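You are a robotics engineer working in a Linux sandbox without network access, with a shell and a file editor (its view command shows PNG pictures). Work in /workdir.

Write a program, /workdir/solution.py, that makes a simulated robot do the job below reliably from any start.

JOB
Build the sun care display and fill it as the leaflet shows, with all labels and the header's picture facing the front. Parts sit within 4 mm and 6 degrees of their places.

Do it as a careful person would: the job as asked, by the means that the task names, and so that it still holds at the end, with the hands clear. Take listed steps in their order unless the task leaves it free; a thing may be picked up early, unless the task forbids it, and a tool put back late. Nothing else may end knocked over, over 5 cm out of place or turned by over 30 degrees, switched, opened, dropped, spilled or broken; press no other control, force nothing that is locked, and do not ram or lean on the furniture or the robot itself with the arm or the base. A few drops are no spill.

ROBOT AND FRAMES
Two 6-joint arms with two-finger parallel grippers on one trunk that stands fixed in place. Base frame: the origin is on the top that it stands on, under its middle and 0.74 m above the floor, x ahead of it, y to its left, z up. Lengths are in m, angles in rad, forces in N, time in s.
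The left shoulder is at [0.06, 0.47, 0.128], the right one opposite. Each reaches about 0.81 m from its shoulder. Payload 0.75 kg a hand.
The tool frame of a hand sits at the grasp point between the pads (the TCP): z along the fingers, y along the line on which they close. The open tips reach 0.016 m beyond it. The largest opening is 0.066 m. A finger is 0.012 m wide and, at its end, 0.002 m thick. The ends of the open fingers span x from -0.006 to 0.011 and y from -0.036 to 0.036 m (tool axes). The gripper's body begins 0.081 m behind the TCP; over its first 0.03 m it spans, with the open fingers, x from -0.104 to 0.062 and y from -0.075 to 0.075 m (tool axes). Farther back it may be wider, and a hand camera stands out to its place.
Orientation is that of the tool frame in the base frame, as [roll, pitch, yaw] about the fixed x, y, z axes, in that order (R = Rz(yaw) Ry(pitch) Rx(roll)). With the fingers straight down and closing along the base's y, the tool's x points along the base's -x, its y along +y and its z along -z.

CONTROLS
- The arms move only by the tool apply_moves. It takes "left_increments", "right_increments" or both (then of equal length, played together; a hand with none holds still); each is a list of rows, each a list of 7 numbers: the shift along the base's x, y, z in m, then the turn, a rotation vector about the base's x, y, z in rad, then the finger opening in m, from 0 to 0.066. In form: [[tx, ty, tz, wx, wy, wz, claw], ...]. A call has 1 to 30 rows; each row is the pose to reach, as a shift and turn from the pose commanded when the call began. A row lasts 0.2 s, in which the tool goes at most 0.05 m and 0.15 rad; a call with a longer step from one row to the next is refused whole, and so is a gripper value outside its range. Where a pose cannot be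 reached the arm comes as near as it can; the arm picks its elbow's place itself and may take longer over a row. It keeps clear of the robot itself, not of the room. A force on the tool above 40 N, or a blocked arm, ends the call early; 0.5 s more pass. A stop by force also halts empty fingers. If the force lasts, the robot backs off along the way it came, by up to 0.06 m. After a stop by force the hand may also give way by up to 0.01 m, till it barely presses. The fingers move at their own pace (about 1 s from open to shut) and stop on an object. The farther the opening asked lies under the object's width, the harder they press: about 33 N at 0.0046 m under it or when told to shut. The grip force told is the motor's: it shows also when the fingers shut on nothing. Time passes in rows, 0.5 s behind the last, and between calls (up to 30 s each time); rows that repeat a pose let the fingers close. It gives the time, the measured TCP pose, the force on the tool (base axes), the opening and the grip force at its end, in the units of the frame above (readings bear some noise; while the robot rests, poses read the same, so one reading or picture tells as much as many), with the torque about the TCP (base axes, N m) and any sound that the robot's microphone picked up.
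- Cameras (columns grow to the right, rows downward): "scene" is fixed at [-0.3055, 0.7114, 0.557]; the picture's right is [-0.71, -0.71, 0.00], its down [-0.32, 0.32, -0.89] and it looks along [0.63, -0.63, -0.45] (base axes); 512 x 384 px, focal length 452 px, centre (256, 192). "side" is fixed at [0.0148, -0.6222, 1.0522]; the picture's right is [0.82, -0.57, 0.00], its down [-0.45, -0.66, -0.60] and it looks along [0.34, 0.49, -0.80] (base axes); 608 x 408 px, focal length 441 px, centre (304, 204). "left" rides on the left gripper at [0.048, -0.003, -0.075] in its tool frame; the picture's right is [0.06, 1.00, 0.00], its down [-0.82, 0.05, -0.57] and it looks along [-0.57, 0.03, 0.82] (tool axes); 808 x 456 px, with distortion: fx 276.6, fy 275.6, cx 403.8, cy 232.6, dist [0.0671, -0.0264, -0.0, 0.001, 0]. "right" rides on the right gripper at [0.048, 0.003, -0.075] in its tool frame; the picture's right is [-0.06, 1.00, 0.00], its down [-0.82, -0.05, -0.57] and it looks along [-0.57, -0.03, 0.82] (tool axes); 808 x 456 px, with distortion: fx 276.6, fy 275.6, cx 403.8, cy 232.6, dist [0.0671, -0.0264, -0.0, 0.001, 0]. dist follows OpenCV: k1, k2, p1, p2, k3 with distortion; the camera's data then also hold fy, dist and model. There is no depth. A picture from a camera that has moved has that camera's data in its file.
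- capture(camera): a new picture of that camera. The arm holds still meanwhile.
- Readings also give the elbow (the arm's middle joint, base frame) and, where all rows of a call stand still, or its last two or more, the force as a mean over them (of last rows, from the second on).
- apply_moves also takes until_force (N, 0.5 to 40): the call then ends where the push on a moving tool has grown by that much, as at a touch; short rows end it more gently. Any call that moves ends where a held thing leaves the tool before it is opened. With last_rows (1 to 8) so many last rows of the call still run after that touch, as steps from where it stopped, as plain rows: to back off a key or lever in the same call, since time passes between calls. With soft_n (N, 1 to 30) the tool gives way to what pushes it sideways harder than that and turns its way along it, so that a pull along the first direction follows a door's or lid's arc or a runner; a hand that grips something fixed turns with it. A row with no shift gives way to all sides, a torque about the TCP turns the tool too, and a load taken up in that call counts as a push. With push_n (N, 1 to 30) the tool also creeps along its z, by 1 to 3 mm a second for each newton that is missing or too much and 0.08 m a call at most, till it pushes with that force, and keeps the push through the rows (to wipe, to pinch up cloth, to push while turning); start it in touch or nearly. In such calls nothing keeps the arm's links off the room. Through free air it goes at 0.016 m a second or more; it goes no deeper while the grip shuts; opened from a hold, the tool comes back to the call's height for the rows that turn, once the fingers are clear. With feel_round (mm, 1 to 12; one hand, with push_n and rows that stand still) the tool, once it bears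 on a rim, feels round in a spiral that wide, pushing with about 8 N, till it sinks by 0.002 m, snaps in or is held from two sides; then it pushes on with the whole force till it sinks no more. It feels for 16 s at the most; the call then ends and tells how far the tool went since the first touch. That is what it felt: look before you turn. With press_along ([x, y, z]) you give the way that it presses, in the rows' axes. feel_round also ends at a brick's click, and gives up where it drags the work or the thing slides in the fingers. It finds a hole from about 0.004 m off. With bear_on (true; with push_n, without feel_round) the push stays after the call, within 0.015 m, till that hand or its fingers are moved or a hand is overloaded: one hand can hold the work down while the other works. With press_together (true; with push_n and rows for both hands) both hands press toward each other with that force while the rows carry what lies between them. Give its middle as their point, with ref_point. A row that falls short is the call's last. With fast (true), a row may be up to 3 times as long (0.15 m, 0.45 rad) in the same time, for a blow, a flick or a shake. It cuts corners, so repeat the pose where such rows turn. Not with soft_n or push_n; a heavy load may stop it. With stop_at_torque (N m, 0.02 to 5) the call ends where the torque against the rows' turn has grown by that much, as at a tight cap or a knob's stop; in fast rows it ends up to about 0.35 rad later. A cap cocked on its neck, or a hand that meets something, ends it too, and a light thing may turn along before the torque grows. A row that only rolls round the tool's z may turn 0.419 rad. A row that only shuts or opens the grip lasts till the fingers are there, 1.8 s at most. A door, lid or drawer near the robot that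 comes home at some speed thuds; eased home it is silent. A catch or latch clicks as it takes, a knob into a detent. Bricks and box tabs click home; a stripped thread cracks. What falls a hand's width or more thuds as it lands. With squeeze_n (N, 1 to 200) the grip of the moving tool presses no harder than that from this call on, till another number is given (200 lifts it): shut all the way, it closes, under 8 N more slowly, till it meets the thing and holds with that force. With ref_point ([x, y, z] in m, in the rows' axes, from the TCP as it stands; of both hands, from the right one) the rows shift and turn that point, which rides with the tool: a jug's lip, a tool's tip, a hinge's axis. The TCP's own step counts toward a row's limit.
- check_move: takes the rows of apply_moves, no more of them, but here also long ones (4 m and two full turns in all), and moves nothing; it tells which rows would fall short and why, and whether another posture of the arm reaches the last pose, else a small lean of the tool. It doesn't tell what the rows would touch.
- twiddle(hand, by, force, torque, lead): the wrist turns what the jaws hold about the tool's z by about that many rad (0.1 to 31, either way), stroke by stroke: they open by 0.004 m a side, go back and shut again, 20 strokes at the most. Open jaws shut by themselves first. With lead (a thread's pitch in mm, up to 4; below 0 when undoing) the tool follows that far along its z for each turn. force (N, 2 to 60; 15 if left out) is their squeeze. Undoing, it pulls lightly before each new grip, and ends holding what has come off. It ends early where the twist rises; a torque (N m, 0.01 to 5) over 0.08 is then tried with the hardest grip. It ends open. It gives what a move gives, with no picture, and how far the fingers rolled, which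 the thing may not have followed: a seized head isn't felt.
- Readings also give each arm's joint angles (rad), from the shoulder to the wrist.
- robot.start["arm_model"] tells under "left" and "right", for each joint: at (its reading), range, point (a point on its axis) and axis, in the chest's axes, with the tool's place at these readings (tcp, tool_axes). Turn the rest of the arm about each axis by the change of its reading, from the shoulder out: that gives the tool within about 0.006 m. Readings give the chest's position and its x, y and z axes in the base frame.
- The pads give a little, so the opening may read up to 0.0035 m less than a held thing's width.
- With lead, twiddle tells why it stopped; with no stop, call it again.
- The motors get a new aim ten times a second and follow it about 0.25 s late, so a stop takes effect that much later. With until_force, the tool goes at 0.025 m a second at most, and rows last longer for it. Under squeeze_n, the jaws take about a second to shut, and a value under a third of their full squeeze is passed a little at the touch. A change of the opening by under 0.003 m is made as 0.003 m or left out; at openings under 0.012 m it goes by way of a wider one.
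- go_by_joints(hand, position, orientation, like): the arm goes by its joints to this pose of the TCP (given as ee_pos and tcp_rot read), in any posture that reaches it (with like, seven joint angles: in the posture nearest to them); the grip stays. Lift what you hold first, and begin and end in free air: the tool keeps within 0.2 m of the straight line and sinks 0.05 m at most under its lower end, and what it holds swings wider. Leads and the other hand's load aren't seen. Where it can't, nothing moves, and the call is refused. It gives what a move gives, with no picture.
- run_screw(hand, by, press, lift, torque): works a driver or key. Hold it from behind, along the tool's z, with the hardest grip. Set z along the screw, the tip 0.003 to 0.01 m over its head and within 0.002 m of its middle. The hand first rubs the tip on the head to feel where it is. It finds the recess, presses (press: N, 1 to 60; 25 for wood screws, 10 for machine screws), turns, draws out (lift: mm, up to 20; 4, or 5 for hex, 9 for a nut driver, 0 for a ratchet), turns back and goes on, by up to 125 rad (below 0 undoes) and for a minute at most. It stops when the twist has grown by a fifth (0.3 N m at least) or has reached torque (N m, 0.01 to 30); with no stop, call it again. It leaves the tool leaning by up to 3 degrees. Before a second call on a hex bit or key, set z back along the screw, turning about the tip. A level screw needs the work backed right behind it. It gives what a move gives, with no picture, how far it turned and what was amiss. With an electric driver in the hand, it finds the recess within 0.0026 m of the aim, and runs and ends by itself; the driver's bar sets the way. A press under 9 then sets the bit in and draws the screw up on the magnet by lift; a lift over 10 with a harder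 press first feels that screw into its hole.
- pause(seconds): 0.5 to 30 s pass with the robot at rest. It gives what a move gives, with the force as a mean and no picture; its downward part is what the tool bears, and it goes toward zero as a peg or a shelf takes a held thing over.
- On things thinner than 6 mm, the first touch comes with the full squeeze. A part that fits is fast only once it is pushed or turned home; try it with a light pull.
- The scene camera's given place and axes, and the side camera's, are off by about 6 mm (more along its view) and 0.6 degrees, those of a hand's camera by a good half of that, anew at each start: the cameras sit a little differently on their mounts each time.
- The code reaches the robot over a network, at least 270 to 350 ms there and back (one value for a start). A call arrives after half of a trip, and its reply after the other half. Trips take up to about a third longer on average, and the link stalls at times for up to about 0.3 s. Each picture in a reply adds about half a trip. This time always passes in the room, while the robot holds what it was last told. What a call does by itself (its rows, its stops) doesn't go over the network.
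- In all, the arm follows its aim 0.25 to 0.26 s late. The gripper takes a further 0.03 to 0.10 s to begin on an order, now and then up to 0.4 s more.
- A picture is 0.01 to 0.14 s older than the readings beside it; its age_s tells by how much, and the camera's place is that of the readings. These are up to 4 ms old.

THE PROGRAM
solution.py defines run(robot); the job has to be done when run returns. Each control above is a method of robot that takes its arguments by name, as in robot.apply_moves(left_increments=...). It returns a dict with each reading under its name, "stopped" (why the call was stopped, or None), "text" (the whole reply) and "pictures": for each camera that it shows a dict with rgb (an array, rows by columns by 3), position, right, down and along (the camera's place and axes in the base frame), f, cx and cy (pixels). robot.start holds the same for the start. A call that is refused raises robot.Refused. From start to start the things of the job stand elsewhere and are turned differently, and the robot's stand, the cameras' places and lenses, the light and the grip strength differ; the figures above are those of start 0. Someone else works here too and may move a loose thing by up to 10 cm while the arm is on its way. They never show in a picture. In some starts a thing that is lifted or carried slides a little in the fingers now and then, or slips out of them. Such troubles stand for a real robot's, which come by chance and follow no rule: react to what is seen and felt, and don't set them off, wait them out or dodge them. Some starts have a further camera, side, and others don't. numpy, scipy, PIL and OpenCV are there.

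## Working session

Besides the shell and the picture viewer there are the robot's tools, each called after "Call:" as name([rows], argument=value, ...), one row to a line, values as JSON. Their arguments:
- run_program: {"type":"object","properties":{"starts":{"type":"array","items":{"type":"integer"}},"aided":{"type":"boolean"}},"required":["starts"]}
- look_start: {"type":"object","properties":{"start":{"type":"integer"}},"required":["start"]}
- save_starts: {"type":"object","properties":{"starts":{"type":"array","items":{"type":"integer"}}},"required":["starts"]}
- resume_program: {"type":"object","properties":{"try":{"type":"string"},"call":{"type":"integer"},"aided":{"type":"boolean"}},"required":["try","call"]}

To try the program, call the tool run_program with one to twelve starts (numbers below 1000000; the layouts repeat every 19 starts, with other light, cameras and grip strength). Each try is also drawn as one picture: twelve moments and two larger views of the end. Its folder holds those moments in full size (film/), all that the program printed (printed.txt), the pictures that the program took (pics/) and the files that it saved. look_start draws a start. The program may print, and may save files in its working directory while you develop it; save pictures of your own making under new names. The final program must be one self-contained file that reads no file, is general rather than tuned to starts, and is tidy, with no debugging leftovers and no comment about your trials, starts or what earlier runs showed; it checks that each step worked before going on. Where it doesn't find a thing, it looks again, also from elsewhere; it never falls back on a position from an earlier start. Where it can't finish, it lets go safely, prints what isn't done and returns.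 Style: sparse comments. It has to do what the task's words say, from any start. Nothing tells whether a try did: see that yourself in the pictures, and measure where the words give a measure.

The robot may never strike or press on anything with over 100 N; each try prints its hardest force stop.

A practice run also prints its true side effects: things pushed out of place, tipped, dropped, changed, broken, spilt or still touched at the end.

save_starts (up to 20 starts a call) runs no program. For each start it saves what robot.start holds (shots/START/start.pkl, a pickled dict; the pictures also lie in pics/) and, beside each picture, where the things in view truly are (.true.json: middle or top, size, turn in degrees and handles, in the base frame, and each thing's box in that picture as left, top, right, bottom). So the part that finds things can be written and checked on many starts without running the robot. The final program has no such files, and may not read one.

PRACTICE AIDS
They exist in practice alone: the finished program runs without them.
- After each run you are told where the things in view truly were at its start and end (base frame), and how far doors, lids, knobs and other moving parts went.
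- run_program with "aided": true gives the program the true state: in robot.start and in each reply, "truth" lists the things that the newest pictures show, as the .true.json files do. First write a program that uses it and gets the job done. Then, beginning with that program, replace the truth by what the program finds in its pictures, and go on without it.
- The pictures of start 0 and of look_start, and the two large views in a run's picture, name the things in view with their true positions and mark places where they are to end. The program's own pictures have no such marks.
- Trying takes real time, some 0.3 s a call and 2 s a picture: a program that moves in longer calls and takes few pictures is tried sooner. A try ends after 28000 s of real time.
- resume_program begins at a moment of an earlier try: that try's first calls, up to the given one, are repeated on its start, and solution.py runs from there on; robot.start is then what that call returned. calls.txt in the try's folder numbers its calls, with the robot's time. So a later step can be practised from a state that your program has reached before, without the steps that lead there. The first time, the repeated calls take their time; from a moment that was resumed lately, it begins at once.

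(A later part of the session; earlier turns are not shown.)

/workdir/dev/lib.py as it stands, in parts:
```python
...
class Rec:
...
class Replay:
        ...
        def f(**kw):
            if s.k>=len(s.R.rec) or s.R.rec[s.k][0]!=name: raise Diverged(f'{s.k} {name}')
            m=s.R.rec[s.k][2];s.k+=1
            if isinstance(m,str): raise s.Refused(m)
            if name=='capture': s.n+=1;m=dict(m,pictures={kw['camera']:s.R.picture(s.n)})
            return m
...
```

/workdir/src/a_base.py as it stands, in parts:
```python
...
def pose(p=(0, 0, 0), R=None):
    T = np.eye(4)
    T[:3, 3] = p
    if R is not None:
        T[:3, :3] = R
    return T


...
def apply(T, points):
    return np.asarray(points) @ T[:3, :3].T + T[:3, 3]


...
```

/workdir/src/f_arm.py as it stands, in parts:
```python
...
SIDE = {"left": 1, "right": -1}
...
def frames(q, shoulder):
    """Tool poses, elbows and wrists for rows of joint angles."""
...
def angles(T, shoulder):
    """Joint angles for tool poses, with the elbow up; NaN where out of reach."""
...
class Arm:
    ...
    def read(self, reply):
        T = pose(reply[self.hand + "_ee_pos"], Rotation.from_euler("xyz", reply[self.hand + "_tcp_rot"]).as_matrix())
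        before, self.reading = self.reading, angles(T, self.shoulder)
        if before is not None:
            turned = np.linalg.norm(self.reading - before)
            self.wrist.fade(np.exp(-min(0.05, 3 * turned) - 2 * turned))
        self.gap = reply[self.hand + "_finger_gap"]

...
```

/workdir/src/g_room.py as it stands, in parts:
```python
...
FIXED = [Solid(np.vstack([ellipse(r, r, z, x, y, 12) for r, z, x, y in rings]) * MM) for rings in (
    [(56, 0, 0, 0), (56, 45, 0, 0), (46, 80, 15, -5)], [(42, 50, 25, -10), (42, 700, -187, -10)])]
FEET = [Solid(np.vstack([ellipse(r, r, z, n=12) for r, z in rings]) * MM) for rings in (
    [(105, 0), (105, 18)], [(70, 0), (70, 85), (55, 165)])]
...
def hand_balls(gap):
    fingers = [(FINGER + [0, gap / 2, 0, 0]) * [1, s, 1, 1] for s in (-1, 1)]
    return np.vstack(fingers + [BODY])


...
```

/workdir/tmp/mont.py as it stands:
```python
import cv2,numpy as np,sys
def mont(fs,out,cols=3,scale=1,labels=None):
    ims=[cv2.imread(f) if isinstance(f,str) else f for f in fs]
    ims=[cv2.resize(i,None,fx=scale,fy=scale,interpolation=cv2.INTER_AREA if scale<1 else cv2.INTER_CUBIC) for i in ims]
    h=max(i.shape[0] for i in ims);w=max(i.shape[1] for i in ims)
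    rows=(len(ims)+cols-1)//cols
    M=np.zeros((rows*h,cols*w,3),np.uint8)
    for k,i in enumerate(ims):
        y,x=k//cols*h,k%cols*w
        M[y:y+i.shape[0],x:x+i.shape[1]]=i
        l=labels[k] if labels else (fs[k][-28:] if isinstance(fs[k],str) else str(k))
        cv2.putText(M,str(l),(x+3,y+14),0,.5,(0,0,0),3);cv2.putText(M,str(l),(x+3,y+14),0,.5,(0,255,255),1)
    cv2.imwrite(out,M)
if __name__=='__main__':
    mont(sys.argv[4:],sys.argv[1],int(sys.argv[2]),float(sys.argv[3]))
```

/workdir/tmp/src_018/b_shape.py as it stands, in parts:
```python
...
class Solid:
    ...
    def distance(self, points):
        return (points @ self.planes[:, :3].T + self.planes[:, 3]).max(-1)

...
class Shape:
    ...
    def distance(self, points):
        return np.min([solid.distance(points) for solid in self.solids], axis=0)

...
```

```bash
cd /workdir && cat dev/lib.py dev/ov.py
```

```text
import sys,glob,os,pickle,time,json
os.environ['OMP_NUM_THREADS']=os.environ['OPENBLAS_NUM_THREADS']='1'
for f in sorted(glob.glob('/workdir/src/*.py')): exec(compile(open(f).read(),f,'exec'))
sys.path[:0]=['/workdir/tmp','/workdir/dev']
from mont import mont
np.set_printoptions(precision=2,suppress=True,linewidth=200)
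KINDS={k.name:k for v in list(globals().values()) for k in (v if isinstance(v,list) else [v]) if isinstance(k,Kind)}
class Rec:
    def __init__(s,d):
        s.d=d=d if d.startswith('/') else glob.glob(f'/workdir/runs/{d}')[0];s.__dict__.update(pickle.load(open(d+'/rec.pkl','rb')))
        s.caps=[r for r in s.rec if r[0]=='capture']
        s.files=[f for f in sorted(glob.glob(d+'/pics/*.png'),key=lambda f:int(os.path.basename(f).split('_')[0]))][-len(s.caps):]
    def picture(s,n):
        k=n-s.first-1;h=s.caps[k][1]['camera'];assert h in s.files[k]
        return dict(s.caps[k][2]['pictures'][h],rgb=cv2.imread(s.files[k])[:,:,::-1].copy())
class Diverged(BaseException): pass
class Replay:
    class Refused(Exception): pass
    def __init__(s,rec,k=0,n=None): s.R=rec;s.start=rec.start;s.k=k;s.n=rec.first if n is None else n
    def __getattr__(s,name):
        def f(**kw):
            if s.k>=len(s.R.rec) or s.R.rec[s.k][0]!=name: raise Diverged(f'{s.k} {name}')
            m=s.R.rec[s.k][2];s.k+=1
            if isinstance(m,str): raise s.Refused(m)
            if name=='capture': s.n+=1;m=dict(m,pictures={kw['camera']:s.R.picture(s.n)})
            return m
        return f
def overlay(R,n,z=1.0,kinds=None,crop=None,size=400,marks=True):
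    p=R.picture(n);fs=[f for f in R.fits if f['n']==n and (not kinds or any(f['kind'].startswith(k) for k in kinds))]
    v=View(p,fs[0]['lens'] if fs else np.zeros(3))
    if fs: mask_fingers(v,fs[0]['mount'],fs[0]['gap'])
    if crop and fs:
        f=fs[-1];X=f['X'] if f['X'] is not None else f['exp'];sh=KINDS[f['kind']].shape
        c=apply(X,sh.middle*[1,1,crop[1]]);px=v.project(c);h=crop[0]*MM*277/c[2];z=size/2/h;o=px+h;W=H=size
    else: o=v.size-1.;W,H=(v.size*z).astype(int)
    im=cv2.warpAffine(v.rgb[:,:,::-1].copy(),np.array([[-1/z,0,o[0]],[0,-1/z,o[1]]]),(W,H),flags=cv2.INTER_CUBIC|cv2.WARP_INVERSE_MAP)
    for f in fs if marks else ():
        sh=KINDS[f['kind']].shape
        for X,fitted in([(f['X'],1)] if f['ok'] else [(f['exp'],0),(f['X'],1)]):
            if X is None: continue
            i,px,nn,sg=v.trace(sh,X)
            if not len(i): continue
            g,st=v.edges(px,nn,sg,1.5)
            for a,ok in zip((o-px)*z,(st>3.5)&(abs(g)<.9)): cv2.circle(im,tuple(int(round(x*8)) for x in a),6,((0,255,0) if ok else (0,0,255)) if fitted else (255,0,255),-1,cv2.LINE_AA,3)
    return im
def sag(q,sh=np.zeros(3)):
    T, elbow, wrist = (v[0] for v in frames(q, sh))
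    out = np.array([np.cos(q[0]), np.sin(q[0]), 0])
    e, w, t = ((p - sh) @ out for p in (elbow, wrist, T[:3, 3]))
    return np.array([0,2.8*(3.9 * e + 4.4 * (e + w) + 3.9 * (w + t)), 2.4*(4.4 * (w - e) + 3.9 * (w + t - 2 * e)),0,0,0])*1e-3
"""ov.py run cols zoom|cR[,zshare] n... [kind...]"""
exec(open('/workdir/dev/lib.py').read())
a=sys.argv[1:];R=Rec(a[0]);ns=[];kinds=[];marks=True
for x in a[3:]:
    if x=='raw': marks=False
    elif x[0].isdigit(): ns+=list(range(int(x.split('-')[0]),int(x.split('-')[-1])+1))
    else: kinds.append(x)
crop=(list(map(float,a[2][1:].split(',')))+[1])[:2] if a[2][0]=='c' else None
mont([overlay(R,n,1 if crop else float(a[2]),kinds,crop,marks=marks) for n in ns],'/workdir/tmp/a.png',int(a[1]),1,[str(n) for n in ns])
```

```bash
cd /workdir && awk '$1>=104 && $1<=126' runs/019_start1/log.txt | grep -v None | cut -c1-170; echo ...;  awk '$1>=186 && $1<=225' runs/019_start1/log.txt | grep -v None | cut -c1-170
```

```text
 104  296.1   line R miss[-0.1 -1.1 -0.8]  F[-0 -1 -1]
 105  299.0   line R miss[1.1 -0.1 -0.2]  F[0 -1 0]
 106  299.0   #44R shelf True n226 s0.95 u2.5 d[0.7 1.0 -0.0 0.1 -0.1 -0.1] err[-4.2 -2.2 -0.0] -0.7d lean 0.0/0 
 107  301.7   jaw R 0.0 -> 55.4 23.1N 
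 108  304.5   line R miss[0.7 -0.9 -0.9] z 19.1 F[1 0 -2]
 109  304.5   #45R shelf True n226 s0.97 u0.1 d[-0.1 -0.0 0.5 0.4 -0.0 0.0] err[-5.0 -2.0 0.5] -0.4d lean 0.7/0 z 19.5
 109  304.5  INSERT R shelf 
 110  311.3   TEXT apply_moves stopped in row 21 (right hand): the held thing left the tool; the commanded pose is now the measured one
 111  312.3   TROUBLE the arm stopped: stopped in row 21 (right hand): the held thing left the tool; the commanded pose is now the measured one _go/go
 112  313.4  jaw R 0.0 -> 0.0 12.4N 
 113  315.2  jaw R 68.0 -> 66.0 0.1N 
 114  318.7  line R miss[0.7 -0.5 1.0]  F[6 8 4]
 115  319.7  jaw R 66.0 -> 66.0 0.1N 
 115  319.7  INSPECT shelf
 115  319.7   RELOCATE shelf
 115  319.7    PARK R
 116  325.7     go R [293 -556 367] q[-0.35 -0.35 1.45 0.00 1.90 0.00] miss[-0.3 -0.3 -1.5]
 118  334.8    go L [407 68 253] q[-0.85 0.66 0.46 -0.01 1.88 2.45] miss[0.5 -3.7 -9.9]
 119  334.8    #46L plinth True n560 s0.94 u0.8 d[-0.3 1.3 0.5 0.1 -0.0 0.3] err[-6.1 -0.8 1.1] 0.0d lean 0.1/0 
 119  334.8    #46L green bottle True n80 s0.84 u0.3 d[-0.9 -0.2 -0.4 0.1 0.0 -0.5] err[-5.2 -1.0 0.1] 177.0d lean 0.0/0 unfaced 
 119  334.8    #46L lip balm True n76 s0.92 u0.4 d[-1.5 1.5 -0.1 0.0 0.1 0.9] err[-5.6 -0.7 0.1] 0.0d lean 0.0/0 
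 119  334.8    PARK R
 120  342.2    go L [297 165 287] q[-0.87 -0.09 1.52 -0.07 1.42 0.23] miss[-1.4 -0.6 0.9]
 121  342.2    #47L plinth True n291 s0.61 u0.8 d[-0.8 0.1 0.7 0.1 -0.0 -0.0] err[-5.8 -0.3 1.1] -0.0d lean 0.1/0 
 121  342.2    #47L green bottle True n120 s0.94 u0.1 d[-0.2 -0.1 -0.4 0.0 0.0 0.0] err[-5.1 -0.7 0.1] -2.0d lean 0.0/0 
 121  342.2    #47L lip balm True n88 s0.94 u0.3 d[-0.0 -0.6 -0.1 -0.0 0.0 -0.1] err[-5.4 -0.6 0.1] 0.0d lean 0.0/0 
 121  342.2    PARK R
 122  349.7    go L [375 33 208] q[-0.95 0.75 0.46 0.00 1.89 -2.05] miss[0.4 0.0 -4.2]
 123  349.7    #48L plinth True n390 s0.90 u0.3 d[0.8 0.3 0.3 0.0 -0.1 0.1] err[-5.6 -0.6 1.1] 0.1d lean 0.1/0 
 123  349.7    #48L green bottle True n87 s0.71 u0.2 d[0.4 0.1 -0.3 -0.1 -0.0 -0.0] err[-5.2 -0.9 0.1] -2.0d lean 0.0/0 
 123  349.7    #48L lip balm True n49 s0.94 u0.1 d[-0.0 0.2 0.1 0.0 0.1 0.3] err[-5.3 -0.5 0.2] 0.0d lean 0.0/0 
 123  349.7    search shelf True [358 80 73] err[-5.5 -0.4 0.1] -0.1d lean 0.0/0
 123  349.7   PARK R
 124  355.1   go L [325 22 187] q[-1.10 0.79 0.51 0.19 1.97 -2.15] miss[0.3 -1.9 4.8]
 125  355.1   #49L plinth True n225 s0.99 u9.7 d[1.2 -0.8 3.1 0.3 -0.2 0.0] err[-6.7 -1.5 1.1] 0.1d lean 0.1/0 
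 125  355.1   #49L shelf True n336 s0.91 u0.1 d[0.3 0.3 0.3 -0.4 -0.4 0.0] err[-6.4 -1.6 0.3] -0.0d lean 0.5/0 
 125  355.1   #49L green bottle True n111 s0.87 u0.9 d[1.2 0.1 -0.3 -0.0 -0.2 -0.2] err[-5.4 -1.4 0.1] -2.0d lean 0.0/0 
 125  355.1   #49L lip balm True n38 s0.90 u0.2 d[-0.4 -0.2 0.1 -0.0 0.0 -0.7] err[-5.3 -1.0 0.1] 0.0d lean 0.0/0 
 125  355.1  INSPECT shelf
 125  355.1   PARK R
 126  360.2   go L [344 17 192] q[-1.01 0.79 0.47 0.02 1.91 -2.47] miss[-2.4 -1.1 2.6]
...
 186  511.4    line L miss[1.2 0.3 -1.7] at[-0.3 3.2 9.0 -5.8 -7.8 -0.3] F[1 -2 -1]
 187  511.4    #75L plinth True n89 s0.86 u1.3 d[-0.8 1.8 -0.1 0.2 0.0 0.1] err[-6.5 -0.7 1.2] 0.0d lean 0.2/0 
 187  511.4    #75L topper True n88 s0.94 u0.4 d[0.2 0.3 -0.4 0.1 -0.1 -0.2] err[-6.2 -0.0 0.3] 0.4d lean 9.8/10 at[0.3 2.5 8.7 -5.8 -7.9 -0.6]
 188  511.4    #76R header False n44 s0.31 u1.8 d[0.1 -0.3 -0.7 -0.0 -0.0 -0.0] err[-3.0 -0.5 0.2] 0.0d lean 0.2/2 
 188  511.4    #76R topper True n150 s0.84 u1.7 d[-0.6 0.0 1.0 -0.1 -0.4 -0.1] err[-6.1 0.7 1.0] 0.3d lean 10.1/10 at[-0.3 2.5 9.6 -5.9 -8.2 -0.7]
 189  516.1    press L miss[1.7 0.3 -1.2] at[-0.3 -0.9 -1.5 -5.7 -7.8 -0.3] F[11 -6 4]
 190  516.1    #77R header False n43 s0.35 u12.4 d[1.3 -0.8 -1.6 0.0 0.1 -0.1] err[-2.0 -0.6 1.1] 0.0d lean 0.2/3 
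 190  516.1    #77R topper True n147 s0.79 u0.2 d[-0.0 0.3 -0.1 -0.1 -0.4 -0.1] err[-6.4 0.6 0.9] -0.4d lean 10.0/9 at[-0.2 -0.7 -1.6 -5.7 -8.3 -0.4]
 191  520.0    press L miss[1.5 1.1 -1.7] at[-1.1 0.5 -8.7 -2.7 -7.7 -0.1] F[11 -7 4]
 192  520.0    #78R header False n58 s0.53 u24.5 d[1.2 -1.4 -2.7 0.0 0.1 -0.1] err[-2.0 -0.6 1.1] 0.0d lean 0.2/2 
 192  520.0    #78R topper True n120 s0.69 u0.3 d[0.0 0.4 -0.3 0.5 -0.1 0.1] err[-5.4 1.2 0.6] 0.0d lean 8.3/7 at[-1.0 0.8 -9.0 -2.4 -7.9 -0.0]
 193  526.5    press L miss[2.0 1.3 -1.7] at[-1.3 2.0 -24.7 0.1 0.1 0.2] F[-4 4 -3]
 194  526.5    #79R header False n57 s0.61 u23.2 d[1.3 -1.4 -2.7 0.0 0.0 -0.1] err[-2.0 -0.6 1.1] 0.0d lean 0.2/2 
 194  526.5    #79R topper True n91 s0.60 u0.9 d[0.5 0.2 -0.6 0.9 0.1 -0.4] err[-6.3 0.4 -0.4] -0.1d lean 0.9/1 at[-0.9 2.2 -25.3 0.8 0.1 -0.1]
 195  529.4    press L miss[1.4 -0.2 -2.0] at[0.2 1.4 -30.8 0.0 0.1 0.1] F[3 -2 5]
 196  529.4    #80R header False n35 s0.37 u13.9 d[1.5 -0.9 -1.8 0.0 0.1 -0.1] err[-2.0 -0.6 1.1] 0.0d lean 0.2/3 
 196  529.4    #80R topper False n78 s0.55 u0.7 d[0.3 0.2 -0.8 0.7 0.1 -0.3] err[-5.8 0.3 1.1] 0.1d lean 0.2/1 at[0.2 1.4 -30.8 0.0 0.1 0.1]
 196  529.4    #80R topper False n78 s0.56 u0.3 d[0.5 0.9 -0.8 1.6 -0.6 -0.3] err[-5.8 0.3 1.1] 0.1d lean 0.2/1 at[0.2 1.4 -30.8 0.0 0.1 0.1]
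 196  529.4   LET_GO L header 0.0268
 197  532.0    MOVED sun topper [0.406, 0.079, 0.206] -90.0 [0.482, 0.042, 0.01] 155.0 88
 197  532.0    TEXT apply_moves heard: thud
 197  532.0    jaw L 22.9 -> 23.1 0.1N 
 198  535.4    line L miss[0.3 0.8 1.6]  F[3 -2 2]
 199  537.0    jaw L 66.0 -> 65.7 0.0N 
 200  537.0   #81R header False n63 s0.67 u20.3 d[1.3 -1.4 -2.6 0.0 0.0 -0.1] err[-3.0 -0.6 0.1] 0.0d lean 0.2/2 
 200  537.0   #81R topper False n33 s0.39 u10.2 d[18.0 1.9 -24.2 1.3 0.9 0.9] err[-77.8 37.3 201.1] -66.9d lean 0.2/90 
 201  537.0   #82L plinth True n127 s1.00 u0.4 d[-1.0 -0.1 -0.2 -0.0 0.1 -0.0] err[-6.4 -0.7 1.2] 0.0d lean 0.2/0 
 201  537.0   #82L header False n28 s0.60 u12.2 d[0.2 -0.8 0.4 0.5 0.0 -0.1] err[-3.0 -0.5 0.1] 0.0d lean 0.2/2 
 201  537.0   #82L topper False n65 s0.57 u3.8 d[12.7 -0.9 -8.1 2.9 -5.3 -0.5] err[-77.9 37.3 201.1] -66.9d lean 0.2/90 
 201  537.0  INSPECT header
 201  537.0   PARK R
 202  545.0    go R [295 -555 368] q[-0.35 -0.35 1.45 0.00 1.90 0.00] miss[1.7 0.5 -0.6]
 203  547.9   go L [396 162 299] q[-0.68 0.31 0.93 -0.14 1.77 0.77] miss[-0.7 1.8 0.9]
 204  547.9   #83L plinth True n183 s1.00 u0.1 d[-0.5 0.8 0.1 0.0 0.0 0.1] err[-5.8 -0.3 1.2] 0.1d lean 0.2/0 
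 204  547.9   #83L header False n40 s0.41 u6.6 d[0.0 -0.8 0.2 0.4 -0.0 0.1] err[-2.3 -0.0 0.1] 0.2d lean 0.2/2 
 204  547.9   PARK R
 205  551.9   go L [366 151 278] q[-0.79 0.26 1.06 -0.03 1.74 0.29] miss[0.1 -1.1 -2.3]
 206  551.9   #84L plinth True n218 s0.96 u0.2 d[0.1 -0.4 0.4 -0.0 -0.0 -0.0] err[-6.0 -0.2 1.2] 0.1d lean 0.2/0 
 206  551.9   #84L header False n89 s0.57 u10.6 d[1.4 -1.2 -0.6 0.4 -0.0 -0.0] err[-2.6 0.0 0.1] 0.1d lean 0.2/2 
 206  551.9   RELOCATE header
 206  551.9    PARK R
 207  558.6    go L [322 -14 235] q[-1.11 0.70 0.46 0.10 1.81 -1.94] miss[1.2 -2.9 -9.6]
 208  558.6    #85L green bottle False n25 s0.29 u0.3 d[0.7 0.7 -0.0 0.0 -0.0 -0.1] err[-5.1 1.1 0.1] 0.1d lean 0.0/0 
 208  558.6    #85L lip balm True n87 s0.97 u0.2 d[0.3 -0.6 0.6 -0.1 0.1 0.2] err[-5.6 -0.7 0.2] 0.0d lean 0.0/0 
 208  558.6    PARK R
 210  568.0    go L [486 182 289] q[-0.51 0.63 0.46 -0.23 1.92 1.65] miss[-0.9 1.2 8.2]
 211  568.0    #86L green bottle True n111 s0.89 u0.3 d[0.5 1.0 0.1 0.0 -0.0 0.1] err[-5.0 0.8 0.1] 0.1d lean 0.0/0 
 211  568.0    #86L lip balm True n60 s0.90 u0.6 d[0.9 -0.0 -0.7 0.0 -0.1 -0.4] err[-5.5 -0.2 0.1] 0.0d lean 0.0/0 
 211  568.0    PARK R
 212  574.7    go L [349 74 280] q[-0.97 0.55 0.58 0.07 1.96 -0.87] miss[0.6 0.2 -1.1]
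 213  574.7    #87L green bottle False n55 s0.44 u0.2 d[0.3 0.8 0.3 0.1 0.0 -0.1] err[-5.1 0.2 0.1] 0.1d lean 0.0/0 
 213  574.7    #87L lip balm False n30 s0.51 u11.8 d[-6.0 5.2 -0.3 0.2 0.2 -0.2] err[-5.5 -0.2 0.1] 0.0d lean 0.0/0 
 213  574.7    search header True [399 80 109] err[-3.0 -0.1 0.1] 0.1d lean 0.0/2
 213  574.7   PARK R
 214  580.2   go L [370 117 335] q[-0.86 0.51 0.46 0.01 2.05 -0.06] miss[-0.3 1.4 3.9]
 215  580.2   #88L plinth True n154 s1.00 u0.2 d[0.0 0.2 -0.4 -0.1 0.1 0.1] err[-5.7 -0.4 1.2] 0.1d lean 0.2/0 
 215  580.2   #88L header True n139 s0.97 u0.3 d[0.5 -0.0 -0.1 1.9 -0.2 -0.1] err[-6.2 -0.3 0.0] 0.1d lean 1.9/2 
 215  580.2   #88L green bottle True n35 s0.83 u0.7 d[0.6 -1.5 -0.7 -0.1 -0.0 0.0] err[-5.6 0.5 0.1] 0.1d lean 0.0/0 
 215  580.2   #88L lip balm True n52 s0.96 u0.1 d[0.2 -0.4 -0.1 -0.0 -0.0 -0.5] err[-5.4 -0.0 0.1] 0.0d lean 0.0/0 
 215  580.2  INSPECT topper
 215  580.2   PARK R
 216  584.1   go L [394 87 285] q[-0.86 0.58 0.49 0.01 1.93 -0.06] miss[1.5 -1.5 -6.0]
 217  584.1   #89L header True n64 s0.97 u0.2 d[0.2 -0.3 0.2 -0.1 -0.0 0.0] err[-5.7 -0.7 0.2] 0.1d lean 1.9/2 
 217  584.1   #89L topper False n87 s0.48 u14.4 d[19.1 -6.0 -14.5 1.4 -12.9 -2.2] err[-83.6 37.5 201.2] -66.8d lean 1.9/90 
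 217  584.1   PARK R
 218  589.5   go L [366 77 282] q[-1.00 0.54 0.61 0.24 1.90 -1.16] miss[-0.4 -0.0 0.9]
 219  589.5   #90L header True n133 s0.99 u0.9 d[-0.0 -0.3 0.5 0.2 0.0 0.1] err[-5.9 -0.8 0.6] 0.2d lean 2.0/2 
 219  589.5   #90L topper False n70 s0.33 u6.5 d[-13.9 -1.3 -4.7 2.0 2.2 1.3] err[-83.9 37.3 201.5] -66.8d lean 2.0/90 
 219  589.5   RELOCATE topper
 219  589.5    PARK R
 220  593.5    go L [319 16 277] q[-1.07 0.64 0.46 0.05 1.90 -1.76] miss[-0.4 0.4 6.3]
 221  593.5    #91L plinth True n297 s1.00 u0.5 d[0.0 -1.1 0.2 -0.1 -0.0 0.0] err[-5.5 -1.0 1.2] 0.2d lean 0.2/0 
 221  593.5    PARK R
 223  603.7    go L [454 90 242] q[-0.75 0.70 0.46 -0.04 1.81 2.34] miss[-0.8 -0.3 1.9]
 224  603.7    #92L plinth True n178 s0.69 u0.2 d[-0.6 -0.2 -0.2 0.0 0.1 -0.1] err[-5.7 -0.8 1.2] 0.1d lean 0.2/0 
 224  603.7    #92L green bottle True n102 s0.82 u0.9 d[0.2 1.1 -0.4 -0.0 -0.0 0.0] err[-5.4 -0.1 0.1] 0.1d lean 0.0/0 
 224  603.7    PARK R
 225  610.5    go L [341 175 295] q[-0.78 0.10 1.23 -0.06 1.68 0.38] miss[-0.6 -1.1 -0.9]
```

```bash
cd /workdir && awk '$1>=226' runs/019_start1/log.txt | grep -E "INSTALL|plan |ENTER|seated|TROUBLE|TEXT|RELOC|REFUSED|PUT_DOWN|search|MOVED" | cut -c1-170
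```

```text
 226  610.5    search topper False [394 80 208] 
 228  618.7    search topper False [394 80 208] 
 231  632.2    search topper True [473 33 6] err[-4.9 -8.7 -0.4] -78.0d lean 99.2/90
 233  642.0   RELOCATE topper
 240  665.7    search topper False [473 33 6] 
 242  675.3    search topper True [447 53 27] err[-30.7 11.1 20.6] 43.2d lean 0.0/90
 245  693.0   RELOCATE topper
 252  719.7    search topper False [447 53 27] 
 254  726.7    search topper True [469 39 1] err[-8.7 -3.1 -4.8] 68.3d lean 103.7/90
 256  736.4   RELOCATE topper
 262  751.1    search topper True [476 38 -4] err[-2.0 -4.1 -10.2] 3.9d lean 101.1/90
 271  781.4  plan 7.1 L w60 spot[0 4 21] z[0.00 -0.64 -0.77] STAGE [160 330]
 281  804.1  PUT_DOWN L 
 291  832.6  plan 0.9 L w12 spot[0 0 39] z[0.47 0.00 -0.88] 
 307  874.0   ENTER L topper   [1 1]
 323  904.0 seated topper True [-0.8 1.1 1.3 0.8 0.1 0.1] err[-5.5 1.1 0.9] 0.1d lean 2.7/2
 323  904.0 INSTALL green bottle
 326  915.6  plan 4.4 L w24 spot[0 0 80] z[0.75 0.43 -0.50] 
 341  961.8   ENTER L green bottle   [0 0]
 353  981.1 seated green bottle True [0.2 1.2 0.9 0.0 0.3 1.3] err[-7.1 -0.3 0.1] -1.9d lean 0.4/0
 353  981.1 INSTALL carton
 356  994.1  plan 4.0 R w24 spot[0 0 68] z[0.00 0.00 -1.00] STAGE [190 -150]
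 365 1015.9  PUT_DOWN R 
 376 1047.5  plan 2.0 L w60 spot[0 0 68] z[0.00 0.50 -0.87] 
 394 1097.5   ENTER L carton   [0 0]
 400 1109.4   ENTER L carton   [1 1]
 414 1133.1 seated carton True [0.6 -0.9 0.7 -0.2 -0.0 0.4] err[-6.0 -1.0 -0.1] -0.6d lean 0.2/0
 414 1133.1 INSTALL white bottle
 429 1187.8  plan 0.3 R w24 spot[0 0 80] z[-0.11 0.39 -0.91] 
 442 1220.4   ENTER R white bottle   [0 0]
 454 1238.9 seated white bottle True [-0.6 -1.1 0.8 -1.3 -0.2 0.3] err[-7.3 -0.8 0.2] -1.7d lean 1.0/0
 454 1238.9 INSTALL yellow tube
 457 1250.6  plan 0.6 R w8 spot[0 0 106] z[-0.64 0.00 -0.77] 
 473 1294.6   ENTER R yellow tube   [0 0]
 481 1311.2   ENTER R yellow tube   [1 -1]
 496 1339.6 seated yellow tube True [1.4 0.9 1.0 0.3 -0.9 0.4] err[-6.8 -0.9 1.0] 0.5d lean 1.1/0
 496 1339.6 INSTALL orange tube
 499 1352.6  plan 3.7 R w8 spot[0 0 106] z[-0.17 0.00 -0.98] 
 518 1408.0   ENTER R orange tube   [0 0]
 530 1429.0 seated orange tube True [1.9 -1.2 -0.0 -0.3 -1.5 -0.3] err[-5.8 -0.7 0.2] -0.3d lean 1.7/0
 530 1429.0 INSTALL blue tube
 533 1442.4  plan 0.3 R w8 spot[0 0 106] z[-0.17 0.00 -0.98] 
 539 1458.4   TROUBLE the blue tube is not between the fingers pick
 546 1473.0  plan 0.4 R w8 spot[0 0 106] z[-0.34 0.00 -0.94] 
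 551 1483.6   TROUBLE the blue tube is not between the fingers pick
 558 1497.8  plan 0.6 R w8 spot[0 0 106] z[-0.50 0.00 -0.87] 
 563 1508.6   TROUBLE the blue tube is not between the fingers pick
 570 1523.3  plan 0.9 R w8 spot[0 0 106] z[0.00 0.00 -1.00] 
 575 1533.5   TROUBLE the blue tube is not between the fingers pick
 582 1547.7  plan 1.8 R w8 spot[0 0 106] z[-0.17 0.00 -0.98] 
 587 1558.8   TROUBLE the blue tube is not between the fingers pick
 594 1572.7  plan 1.9 R w8 spot[0 0 106] z[-0.34 0.00 -0.94] 
 599 1582.5   TROUBLE the blue tube is not between the fingers pick
 606 1597.7  plan 2.1 R w8 spot[0 0 106] z[-0.50 0.00 -0.87] 
 615 1619.4   TEXT apply_moves heard: thud / stopped in row 13 (right hand): the held thing left the tool; the commanded pose is now the measured one
 616 1620.5   TROUBLE the arm stopped: stopped in row 13 (right hand): the held thing left the tool; the commanded pose is now the measured one _go/go
 620 1627.8   RELOCATE blue tube
 627 1650.7    search blue tube True [324 -368 13] err[17.4 -7.4 0.2] -56.2d lean 93.9/96
 630 1663.6   RELOCATE blue tube
 637 1686.9    search blue tube True [304 -362 3] err[-3.3 -0.7 -10.0] 164.9d lean 101.6/96
 642 1707.8   RELOCATE blue tube
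 649 1728.0    search blue tube True [303 -360 12] err[-4.3 1.3 -0.6] -168.2d lean 90.0/96
 657 1758.4   RELOCATE lip balm
 664 1779.5    search lip balm True [236 -403 12] err[-4.6 -0.6 -0.3] 0.0d lean 90.9/90
 672 1799.7   RELOCATE blue tube
 680 1824.8    search blue tube True [303 -360 12] err[-4.3 1.3 -1.1] -168.4d lean 95.6/96
 684 1841.7  plan 9.4 R w33 spot[0 0 36] z[-0.41 -0.71 -0.57] STAGE [190 -210]
 688 1857.6   TROUBLE the blue tube is not where it was pick
 690 1863.2  plan 9.4 R w33 spot[0 0 36] z[0.41 0.71 -0.57] STAGE [190 -210]
 698 1881.7  PUT_DOWN R 
 708 1913.0  plan 0.0 R w8 spot[0 0 106] z[-0.17 0.00 -0.98] 
 714 1930.3   TROUBLE the blue tube is not between the fingers pick
 721 1943.9  plan 0.5 R w8 spot[0 0 106] z[-0.17 0.00 -0.98] 
 727 1959.2   TROUBLE the blue tube is not between the fingers pick
 734 1973.9  plan 0.9 R w8 spot[0 0 106] z[0.00 0.00 -1.00] 
 750 2017.8   ENTER R blue tube   [0 0]
 764 2038.8 seated blue tube True [0.6 -0.2 1.4 0.2 -0.9 -0.2] err[-6.2 0.4 1.7] -0.2d lean 1.1/0
 764 2038.8 INSTALL lip balm
 767 2050.6  plan 2.3 R w24 spot[0 0 59] z[0.21 -0.00 -0.98] STAGE [160 -60]
 776 2074.0  PUT_DOWN R 
 786 2099.2  plan 0.2 L w24 spot[0 0 59] z[0.39 0.11 -0.91] 
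 804 2153.3   ENTER L lip balm   [0 0]
 816 2171.6 seated lip balm True [1.1 0.4 -0.4 0.3 0.0 0.0] err[-5.9 0.3 -0.5] 0.0d lean 0.2/0
 816 2171.6 INSTALL lip balm
 819 2183.4  plan 8.4 R w24 spot[0 0 42] z[0.00 0.94 -0.34] STAGE [250 -360]
 822 2194.9   TEXT apply_moves right hand out of reach, approached as far as the arm can: row 4 (row 4: the arm would meet the robot's body; short by 0.013 m and 0.017 ra
 823 2195.9   TROUBLE the arm stopped: out of reach line
 828 2206.8  plan 5.4 R w24 spot[0 0 59] z[0.00 0.95 -0.31] 
 831 2215.5   TEXT apply_moves right hand out of reach, approached as far as the arm can: row 3 (row 3: the arm would meet the robot's body; short by 0.012 m and 0.017 ra
 832 2216.5   TROUBLE the arm stopped: out of reach line
 837 2227.7  plan 3.6 R w24 spot[0 0 59] z[0.00 0.87 -0.50] 
 840 2237.5   TEXT apply_moves right hand out of reach, approached as far as the arm can: row 3 (row 3: the arm would meet the robot's body; short by 0.014 m and 0.0 rad)
 841 2238.5   TROUBLE the arm stopped: out of reach line
 846 2248.8  plan 4.7 R w24 spot[0 0 59] z[0.00 0.87 -0.50] 
 849 2256.6   TEXT apply_moves right hand out of reach, approached as far as the arm can: row 3 (row 3: the arm would meet the robot's body; short by 0.01 m and 0.0 rad)
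 850 2257.7   TROUBLE the arm stopped: out of reach line
 855 2267.4  plan 6.0 R w24 spot[0 0 59] z[-0.25 0.92 -0.31] 
 859 2280.3   TEXT apply_moves right hand out of reach, approached as far as the arm can: row 3 (row 3: the arm would meet the robot's body; short by 0.013 m and 0.017 ra
 860 2281.4   TROUBLE the arm stopped: out of reach line
 865 2292.0  plan 6.5 R w24 spot[0 0 59] z[-0.25 0.92 -0.31] 
 868 2302.1   TEXT apply_moves right hand out of reach, approached as far as the arm can: row 3 (row 3: the arm would meet the robot's body; short by 0.009 m and 0.017 ra
 869 2303.1   TROUBLE the arm stopped: out of reach line
 874 2313.6  plan 7.0 R w24 spot[0 0 42] z[-0.24 0.91 -0.34] STAGE [220 -300]
 877 2324.1   TEXT apply_moves right hand out of reach, approached as far as the arm can: row 4 (row 4: the arm would meet the robot's body; short by 0.011 m and 0.035 ra
 878 2325.2   TROUBLE the arm stopped: out of reach line
 883 2336.5  plan 4.5 R w24 spot[0 0 59] z[0.00 0.87 -0.50] 
 886 2345.6   TEXT apply_moves right hand out of reach, approached as far as the arm can: row 3 (row 3: the arm would meet the robot's body; short by 0.014 m and 0.0 rad)
 887 2346.6   TROUBLE the arm stopped: out of reach line
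 892 2358.2  plan 5.8 R w24 spot[0 0 59] z[0.00 0.95 -0.31] 
 895 2367.3   TEXT apply_moves right hand out of reach, approached as far as the arm can: row 4 (row 4: the arm would meet the robot's body; short by 0.005 m and 0.0 rad)
 896 2368.3   TROUBLE the arm stopped: out of reach line
 901 2378.6  plan 8.6 R w24 spot[0 0 59] z[-0.25 0.92 -0.31] 
 904 2388.2   TEXT apply_moves right hand out of reach, approached as far as the arm can: row 3 (row 3: the arm would meet the robot's body; short by 0.012 m and 0.0 rad)
 905 2389.3   TROUBLE the arm stopped: out of reach line
 910 2400.5  plan 6.3 R w24 spot[0 0 42] z[0.00 0.82 -0.57] STAGE [160 -300]
 913 2411.1   TEXT apply_moves right hand out of reach, approached as far as the arm can: row 3 (row 3: the arm would meet the robot's body; short by 0.014 m and 0.035 ra
 914 2412.2   TROUBLE the arm stopped: out of reach line
 919 2423.8  plan 8.6 R w24 spot[0 0 42] z[-0.24 0.91 -0.34] STAGE [250 -330]
 922 2434.3   TEXT apply_moves right hand out of reach, approached as far as the arm can: row 4 (row 4: the arm would meet the robot's body; short by 0.004 m and 0.0 rad)
 923 2435.3   TROUBLE the arm stopped: out of reach line
 923 2435.3  TROUBLE the lip balm is not in its place: the arm stopped: out of reach install
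```

```bash
cd /workdir && cat > tmp/body.py <<'EOF'
exec(open('/workdir/dev/lib.py').read())
import re
for s in (1,3,4,6):
    R=Rec(f'019_start{s}')
    sh={h:np.array(R.start['arm_model'][h]['point'][1])+R.start['chest position'] for h in SIDE}
    for k,(n,kw,m) in enumerate(R.rec):
        if isinstance(m,str): print(s,k+1,'REFUSED',kw,m); continue
        if "meet the robot" in m['text']:
            h='left' if 'left_increments' in kw else 'right'
            T=pose(m[h+'_ee_pos'],Rotation.from_euler('xyz',m[h+'_tcp_rot']).as_matrix());q=angles(T,sh[h])
            balls=hand_balls(m[h+'_finger_gap']);_,e,w=(v[0] for v in frames(q,sh[h]))
            p=apply(T,balls[:,:3])
            feet=np.min([f.distance(p-sh[h]*[1,1,0]) for f in FEET],0)-balls[:,3]
            fixed=np.min([f.distance(p) for f in FIXED],0)-balls[:,3]
            print(s,k+1,h,'q',q,'tcp',T[:3,3]*1000,'z',T[:3,2],'x',T[:3,0],'feet',round(feet.min()*1000),balls[feet.argmin(),:3]*1000,'fixed',round(fixed.min()*1000))
EOF
python3 tmp/body.py; sed -n 1,200p runs/019_start6/log.txt >/dev/null; awk '$1>=372' runs/019_start6/log.txt | grep -v None | cut -c1-200 | head -70
```

```text
1 822 right q [-0.1  -0.64  2.76  0.44  0.85  1.75] tcp [ 230.8 -422.3   63.4] z [ 0.23  0.3  -0.92] x [0.47 0.8  0.38] feet 19 [-19. -60. -96.] fixed 371
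1 831 right q [-0.2  -0.67  2.73  0.39  0.98  1.71] tcp [ 220.7 -437.3   72.2] z [ 0.19  0.29 -0.94] x [0.48 0.81 0.34] feet 11 [-19. -60. -96.] fixed 383
1 840 right q [-0.53 -0.52  2.73  0.62  1.11 -1.86] tcp [ 223.7 -446.3   70.1] z [ 0.2   0.48 -0.85] x [-0.49 -0.7  -0.52] feet 13 [  9.  60. -96.] fixed 402
1 849 right q [-0.54 -0.48  2.72  0.62  1.11 -1.86] tcp [ 224.1 -448.1   66.8] z [ 0.18  0.5  -0.85] x [-0.51 -0.69 -0.51] feet 15 [  9.  60. -96.] fixed 408
1 859 right q [-0.15 -0.71  2.74  0.37  0.96  1.76] tcp [ 220.7 -435.5   74.1] z [ 0.22  0.26 -0.94] x [0.47 0.81 0.34] feet 10 [-19. -60. -96.] fixed 379
1 868 right q [-0.21 -0.64  2.72  0.4   0.99  1.71] tcp [ 220.1 -437.7   70.4] z [ 0.16  0.3  -0.94] x [0.49 0.8  0.34] feet 13 [-19. -60. -96.] fixed 385
1 877 right q [-0.1  -0.63  2.76  0.45  0.86  1.75] tcp [ 230.1 -422.2   62.5] z [ 0.23  0.3  -0.93] x [0.48 0.79 0.38] feet 18 [ -80.  -13. -124.] fixed 371
1 886 right q [-0.56 -0.47  2.71  0.61  1.14  1.28] tcp [ 221.2 -448.    68. ] z [ 0.16  0.52 -0.84] x [0.52 0.68 0.52] feet 11 [-19. -60. -96.] fixed 407
1 895 right q [-0.24 -0.49  2.69  0.44  0.98  1.65] tcp [ 226.9 -437.1   57.2] z [ 0.09  0.35 -0.93] x [0.53 0.78 0.34] feet 24 [-19. -60. -96.] fixed 393
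1 904 right q [-0.18 -0.69  2.74  0.39  0.96  1.72] tcp [ 222.1 -436.3   72.5] z [ 0.21  0.28 -0.94] x [0.47 0.81 0.35] feet 11 [-19. -60. -96.] fixed 381
1 913 right q [-0.56 -0.35  2.69  0.7   1.16  1.24] tcp [ 231.3 -439.    65.6] z [ 0.15  0.6  -0.78] x [0.55 0.61 0.57] feet 21 [-19. -60. -96.] fixed 400
1 922 right q [-0.14 -0.52  2.74  0.48  0.86  1.69] tcp [ 233.6 -422.5   53.4] z [ 0.17  0.33 -0.93] x [0.5  0.78 0.37] feet 25 [-19. -60. -96.] fixed 377
3 111 right q [-1.14 -0.56  2.2   0.23  1.47 -1.47] tcp [ 183.4 -629.4  198.3] z [ 0.22  0.07 -0.97] x [-0.93 -0.3  -0.23] feet 92 [ 17.  48. -46.] fixed 530
4 44 left q [-0.26 -0.42  2.57  0.39  1.24 -2.28] tcp [214.8 502.9  79.9] z [-0.1   0.4  -0.91] x [ 0.25 -0.88 -0.41] feet 30 [-19.  60. -96.] fixed 412
4 51 left q [ 0.76 -0.46  2.55 -0.37  1.26  2.21] tcp [211.6 520.8  89.2] z [ 0.11 -0.37 -0.92] x [-0.25  0.89 -0.38] feet 32 [-19. -60. -96.] fixed 461
4 57 left q [ 0.87 -0.39  2.54 -0.43  1.32  2.35] tcp [210.1 523.8  89.7] z [ 0.13 -0.46 -0.88] x [-0.24  0.84 -0.48] feet 37 [-19. -60. -96.] fixed 479
4 65 left q [-0.35 -0.35  2.57  0.45  1.28 -2.4 ] tcp [215.9 501.1  77.6] z [-0.12  0.49 -0.86] x [ 0.24 -0.83 -0.5 ] feet 35 [-19.  60. -96.] fixed 401
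4 72 left q [ 0.96 -0.31  2.52 -0.47  1.38  2.45] tcp [208.8 528.6  90.1] z [ 0.15 -0.55 -0.82] x [-0.22  0.79 -0.57] feet 41 [-18. -48. -46.] fixed 485
4 79 left q [-0.17 -0.48  2.58  0.31  1.2   0.99] tcp [215.2 500.9  81.8] z [-0.08  0.31 -0.95] x [-0.25  0.91  0.31] feet 30 [  9. -60. -96.] fixed 355
4 86 left q [ 0.69 -0.49  2.57 -0.3   1.2  -1.02] tcp [211.1 522.1  85.1] z [ 0.09 -0.29 -0.95] x [ 0.25 -0.92  0.3 ] feet 32 [  9.  60. -96.] fixed 470
4 94 left q [-0.28 -0.42  2.57  0.38  1.23  0.85] tcp [215.9 498.7  78.1] z [-0.1   0.39 -0.91] x [-0.24  0.88  0.41] feet 35 [  9. -60. -96.] fixed 348
4 101 left q [ 0.8  -0.43  2.56 -0.38  1.25 -0.88] tcp [210.9 525.2  83.8] z [ 0.11 -0.38 -0.92] x [ 0.24 -0.88  0.4 ] feet 38 [  9.  60. -96.] fixed 475
4 107 left q [ 0.9  -0.37  2.53 -0.42  1.33 -0.77] tcp [208.5 529.2  88.3] z [ 0.13 -0.48 -0.87] x [ 0.24 -0.84  0.49] feet 41 [ 17.  48. -46.] fixed 481
6 397 left q [ 1.14  0.22  1.3  -0.35  2.12  2.4 ] tcp [250.  743.7 258.4] z [ 0.07 -0.55 -0.83] x [-0.19  0.81 -0.56] feet 225 [  6.5 -34.   13. ] fixed 731
6 399 left q [ 1.14  0.22  1.3  -0.35  2.11  2.4 ] tcp [250.2 745.3 257.5] z [ 0.07 -0.55 -0.83] x [-0.18  0.81 -0.55] feet 224 [  6.5 -34.   13. ] fixed 732
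6 401 left q [ 1.14  0.22  1.29 -0.34  2.11  2.4 ] tcp [250.1 746.1 257. ] z [ 0.07 -0.55 -0.83] x [-0.19  0.82 -0.55] feet 224 [  6.5 -34.   13. ] fixed 732
6 403 left q [ 1.14  0.22  1.29 -0.34  2.11  2.4 ] tcp [250.3 746.4 256.8] z [ 0.07 -0.54 -0.84] x [-0.19  0.82 -0.55] feet 223 [  6.5 -34.   13. ] fixed 732
6 405 left q [ 1.14  0.22  1.3  -0.34  2.1   2.4 ] tcp [250.4 747.1 256.2] z [ 0.07 -0.54 -0.84] x [-0.19  0.82 -0.54] feet 223 [  6.5 -34.   13. ] fixed 731
6 407 left q [ 1.14  0.31  1.27 -0.34  2.11  2.61] tcp [255.3 758.6 232.1] z [ 0.05 -0.59 -0.8 ] x [ 0.01  0.8  -0.59] feet 210 [  1.5 -34.   13. ] fixed 746
6 409 left q [ 1.14  0.31  1.27 -0.34  2.11  2.61] tcp [255.2 759.  231.7] z [ 0.05 -0.59 -0.8 ] x [ 0.01  0.81 -0.59] feet 210 [  1.5 -34.   13. ] fixed 746
6 411 left q [ 1.14  0.31  1.27 -0.34  2.11  2.61] tcp [255.2 759.  231.6] z [ 0.05 -0.59 -0.81] x [ 0.01  0.81 -0.59] feet 210 [  1.5 -34.   13. ] fixed 746
6 413 left q [ 1.14  0.31  1.27 -0.34  2.11  2.61] tcp [255.1 759.  231.6] z [ 0.05 -0.59 -0.81] x [ 0.01  0.81 -0.59] feet 210 [  1.5 -34.   13. ] fixed 746
6 415 left q [ 1.14  0.31  1.27 -0.34  2.1   2.62] tcp [255.1 759.3 231.6] z [ 0.05 -0.59 -0.81] x [ 0.01  0.81 -0.59] feet 211 [  1.5 -34.   13. ] fixed 746
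6 416 REFUSED {'hand': 'left', 'position': [0.25425721760008846, 0.7584812217323925, 0.23877427185477687], 'like': [-1.1457410304014481, 0.2864249404876127, 0.0, 1.272753928577993, 0.3429296960474017, 2.0998377253901555, -2.6188090259168932], 'orientation': [3.0696438431740334, 0.6077107165509821, 1.550357011196509]} it found no way there; nothing moved
6 417 REFUSED {'hand': 'left', 'position': [0.25425721760008846, 0.7584812217323925, 0.23877427185477687], 'like': [-1.1457410304014481, 0.2864249404876127, 0.0, 1.272753928577993, 0.3429296960474017, 2.0998377253901555, -2.6188090259168932], 'orientation': [3.0696438431740334, 0.6077107165509821, 1.550357011196509]} it found no way there; nothing moved
6 418 REFUSED {'hand': 'left', 'position': [0.25425721760008846, 0.7584812217323925, 0.23877427185477687], 'like': [-1.1457410304014481, 0.2864249404876127, 0.0, 1.272753928577993, 0.3429296960474017, 2.0998377253901555, -2.6188090259168932], 'orientation': [3.0696438431740334, 0.6077107165509821, 1.550357011196509]} it found no way there; nothing moved
6 419 REFUSED {'hand': 'left', 'position': [0.25425721760008846, 0.7584812217323925, 0.23877427185477687], 'like': [-1.1457410304014481, 0.2864249404876127, 0.0, 1.272753928577993, 0.3429296960474017, 2.0998377253901555, -2.6188090259168932], 'orientation': [3.0696438431740334, 0.6077107165509821, 1.550357011196509]} it found no way there; nothing moved
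6 420 REFUSED {'hand': 'left', 'position': [0.25425721760008846, 0.7584812217323925, 0.23877427185477687], 'like': [-1.1457410304014481, 0.2864249404876127, 0.0, 1.272753928577993, 0.3429296960474017, 2.0998377253901555, -2.6188090259168932], 'orientation': [3.0696438431740334, 0.6077107165509821, 1.550357011196509]} it found no way there; nothing moved
 372  959.6   TEXT apply_moves heard: thud / stopped in row 13 (right hand): the held thing left the tool; the commanded pose is now the measured one
 373  960.7   TROUBLE the arm stopped: stopped in row 13 (right hand): the held thing left the tool; the commanded pose is now the measured one _go/go
 374  961.7  jaw R 0.0 -> 0.0 24.8N 
 375  962.9  jaw R 20.0 -> 19.9 0.1N 
 376  966.3  line R miss[-1.0 -0.2 -0.5]  F[1 0 -1]
 377  967.9  jaw R 66.0 -> 66.0 0.0N 
 377  967.9  INSPECT orange tube
 377  967.9   RELOCATE orange tube
 377  967.9    PARK L
 378  970.4    go R [208 -293 295] q[0.87 -0.40 1.75 0.01 1.79 -0.96] miss[0.4 0.4 0.6]
 379  970.4    #154R lip balm True n44 s0.77 u0.7 d[-0.6 0.0 0.1 0.1 0.1 0.0] err[-2.5 2.9 0.0] 0.0d lean 0.1/0 
 379  970.4    PARK L
 380  976.9    go R [220 -200 241] q[1.02 -0.10 1.65 0.02 1.67 -2.89] miss[-0.9 -0.3 0.8]
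 381  976.9    #155R blue tube True n98 s0.83 u0.2 d[0.4 -0.4 -0.1 -0.1 -0.1 -0.4] err[-3.7 2.2 0.1] -0.8d lean 0.0/0 
 381  976.9    #155R lip balm True n77 s0.86 u0.7 d[0.3 0.5 -0.3 0.1 0.1 -0.1] err[-2.4 3.3 0.0] 0.0d lean 0.1/0 
 381  976.9    PARK L
 383  987.1    go R [136 -277 235] q[1.27 -0.52 2.04 -0.08 1.60 1.32] miss[-0.5 1.0 0.5]
 384  987.1    #156R blue tube True n82 s0.80 u0.5 d[-0.2 -1.1 -0.2 -0.1 0.1 -0.0] err[-3.8 2.1 0.1] -0.8d lean 0.0/0 
 384  987.1    #156R lip balm True n88 s0.96 u0.5 d[-0.6 -0.4 -0.1 0.0 -0.0 0.0] err[-2.6 2.9 0.0] 0.0d lean 0.1/0 
 384  987.1    search orange tube True [123 -218 17] err[-4.0 3.4 3.8] 167.0d lean 101.0/98
 384  987.1   PARK L
 386 1000.0   go R [367 -332 62] q[0.18 0.50 1.65 0.44 1.69 -2.63] miss[-2.5 -2.3 -0.8]
 387 1000.0   #157R orange tube True n55 s0.95 u7.5 d[0.4 -7.2 1.7 -0.1 3.0 -17.6] err[-7.1 1.4 -3.7] 153.6d lean 101.7/98 unfaced 
 387 1000.0   PARK L
 388 1006.3   go R [181 -208 70] q[0.84 0.29 1.92 0.45 1.56 -2.62] miss[0.1 -1.6 -1.9]
 389 1006.3   #158R orange tube False n76 s0.58 u12.5 d[-8.2 -1.0 -2.4 -1.2 -1.5 7.5] err[-7.1 1.4 -3.7] 153.6d lean 101.7/98 unfaced 
 389 1006.3   RELOCATE orange tube
 389 1006.3    PARK L
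 390 1012.0    go R [162 -293 260] q[0.93 -0.54 1.97 0.12 1.66 -1.16] miss[-0.4 -0.2 0.5]
 391 1012.0    PARK L
 392 1017.7    go R [178 -118 203] q[1.23 0.14 1.48 0.04 1.67 -2.89] miss[0.2 -1.0 -0.3]
 393 1017.7    #160R lip balm True n85 s0.94 u0.7 d[0.3 0.4 -0.7 0.0 0.1 0.4] err[-2.5 3.2 -0.0] 0.0d lean 0.1/0 
 393 1017.7    PARK L
 394 1024.6    go R [127 -415 273] q[-0.16 -0.93 2.14 0.37 1.99 -1.68] miss[-1.1 -0.1 0.8]
 395 1024.6    #161R lip balm True n90 s0.98 u0.5 d[-1.3 0.2 -0.7 0.1 0.1 0.2] err[-2.7 2.9 -0.0] 0.0d lean 0.1/0 
 395 1024.6    search orange tube True [223 746 18] err[95.8 967.3 4.8] 67.6d lean 93.3/98
 395 1024.6   PARK R
 396 1033.5    go R [293 -555 367] q[-0.35 -0.35 1.45 0.00 1.90 0.00] miss[-0.4 0.0 -1.5]
 397 1038.1   TEXT apply_moves left hand out of reach, approached as far as the arm can: row 17 (row 17: the arm would meet the robot's body; short by 0.008 m and 0.035 rad)
 398 1039.1   TROUBLE the arm stopped: out of reach _go/go
 398 1039.1  INSPECT orange tube
 398 1039.1   PARK R
 399 1040.8   TEXT apply_moves left hand out of reach, approached as far as the arm can: row 2 (row 2: the arm would meet the robot's body; short by 0.016 m and 0.0 rad)
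 400 1041.8   TROUBLE the arm stopped: out of reach _go/go
 400 1041.8  INSPECT orange tube
 400 1041.8   PARK R
 401 1043.3   TEXT apply_moves left hand out of reach, approached as far as the arm can: row 2 (row 2: the arm would meet the robot's body; short by 0.018 m and 0.017 rad)
 402 1044.3   TROUBLE the arm stopped: out of reach _go/go
 402 1044.3  INSPECT orange tube
 402 1044.3   PARK R
 403 1045.9   TEXT apply_moves left hand out of reach, approached as far as the arm can: row 2 (row 2: the arm would meet the robot's body; short by 0.015 m and 0.035 rad)
 404 1046.9   TROUBLE the arm stopped: out of reach _go/go
 404 1046.9  INSPECT orange tube
 404 1046.9   PARK R
 405 1048.6   TEXT apply_moves left hand out of reach, approached as far as the arm can: row 2 (row 2: the arm would meet the robot's body; short by 0.017 m and 0.035 rad)
 406 1049.6   TROUBLE the arm stopped: out of reach _go/go
 406 1049.6  INSPECT orange tube
 406 1049.6   PARK R
 407 1051.8   TEXT apply_moves left hand out of reach, approached as far as the arm can: row 5 (row 5: the arm would meet the robot's body; short by 0.041 m and 0.105 rad)
 408 1052.8   TROUBLE the arm stopped: out of reach _go/go
 408 1052.8  INSPECT orange tube
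 408 1052.8   PARK R
 409 1054.5   TEXT apply_moves left hand out of reach, approached as far as the arm can: row 2 (row 2: the arm would meet the robot's body; short by 0.016 m and 0.035 rad)
 410 1055.5   TROUBLE the arm stopped: out of reach _go/go
 410 1055.5  INSPECT orange tube
 410 1055.5   PARK R
 411 1057.1   TEXT apply_moves left hand out of reach, approached as far as the arm can: row 2 (row 2: the arm would meet the robot's body; short by 0.017 m and 0.035 rad)
 412 1058.1   TROUBLE the arm stopped: out of reach _go/go
 412 1058.1  INSPECT orange tube
 412 1058.1   PARK R
```

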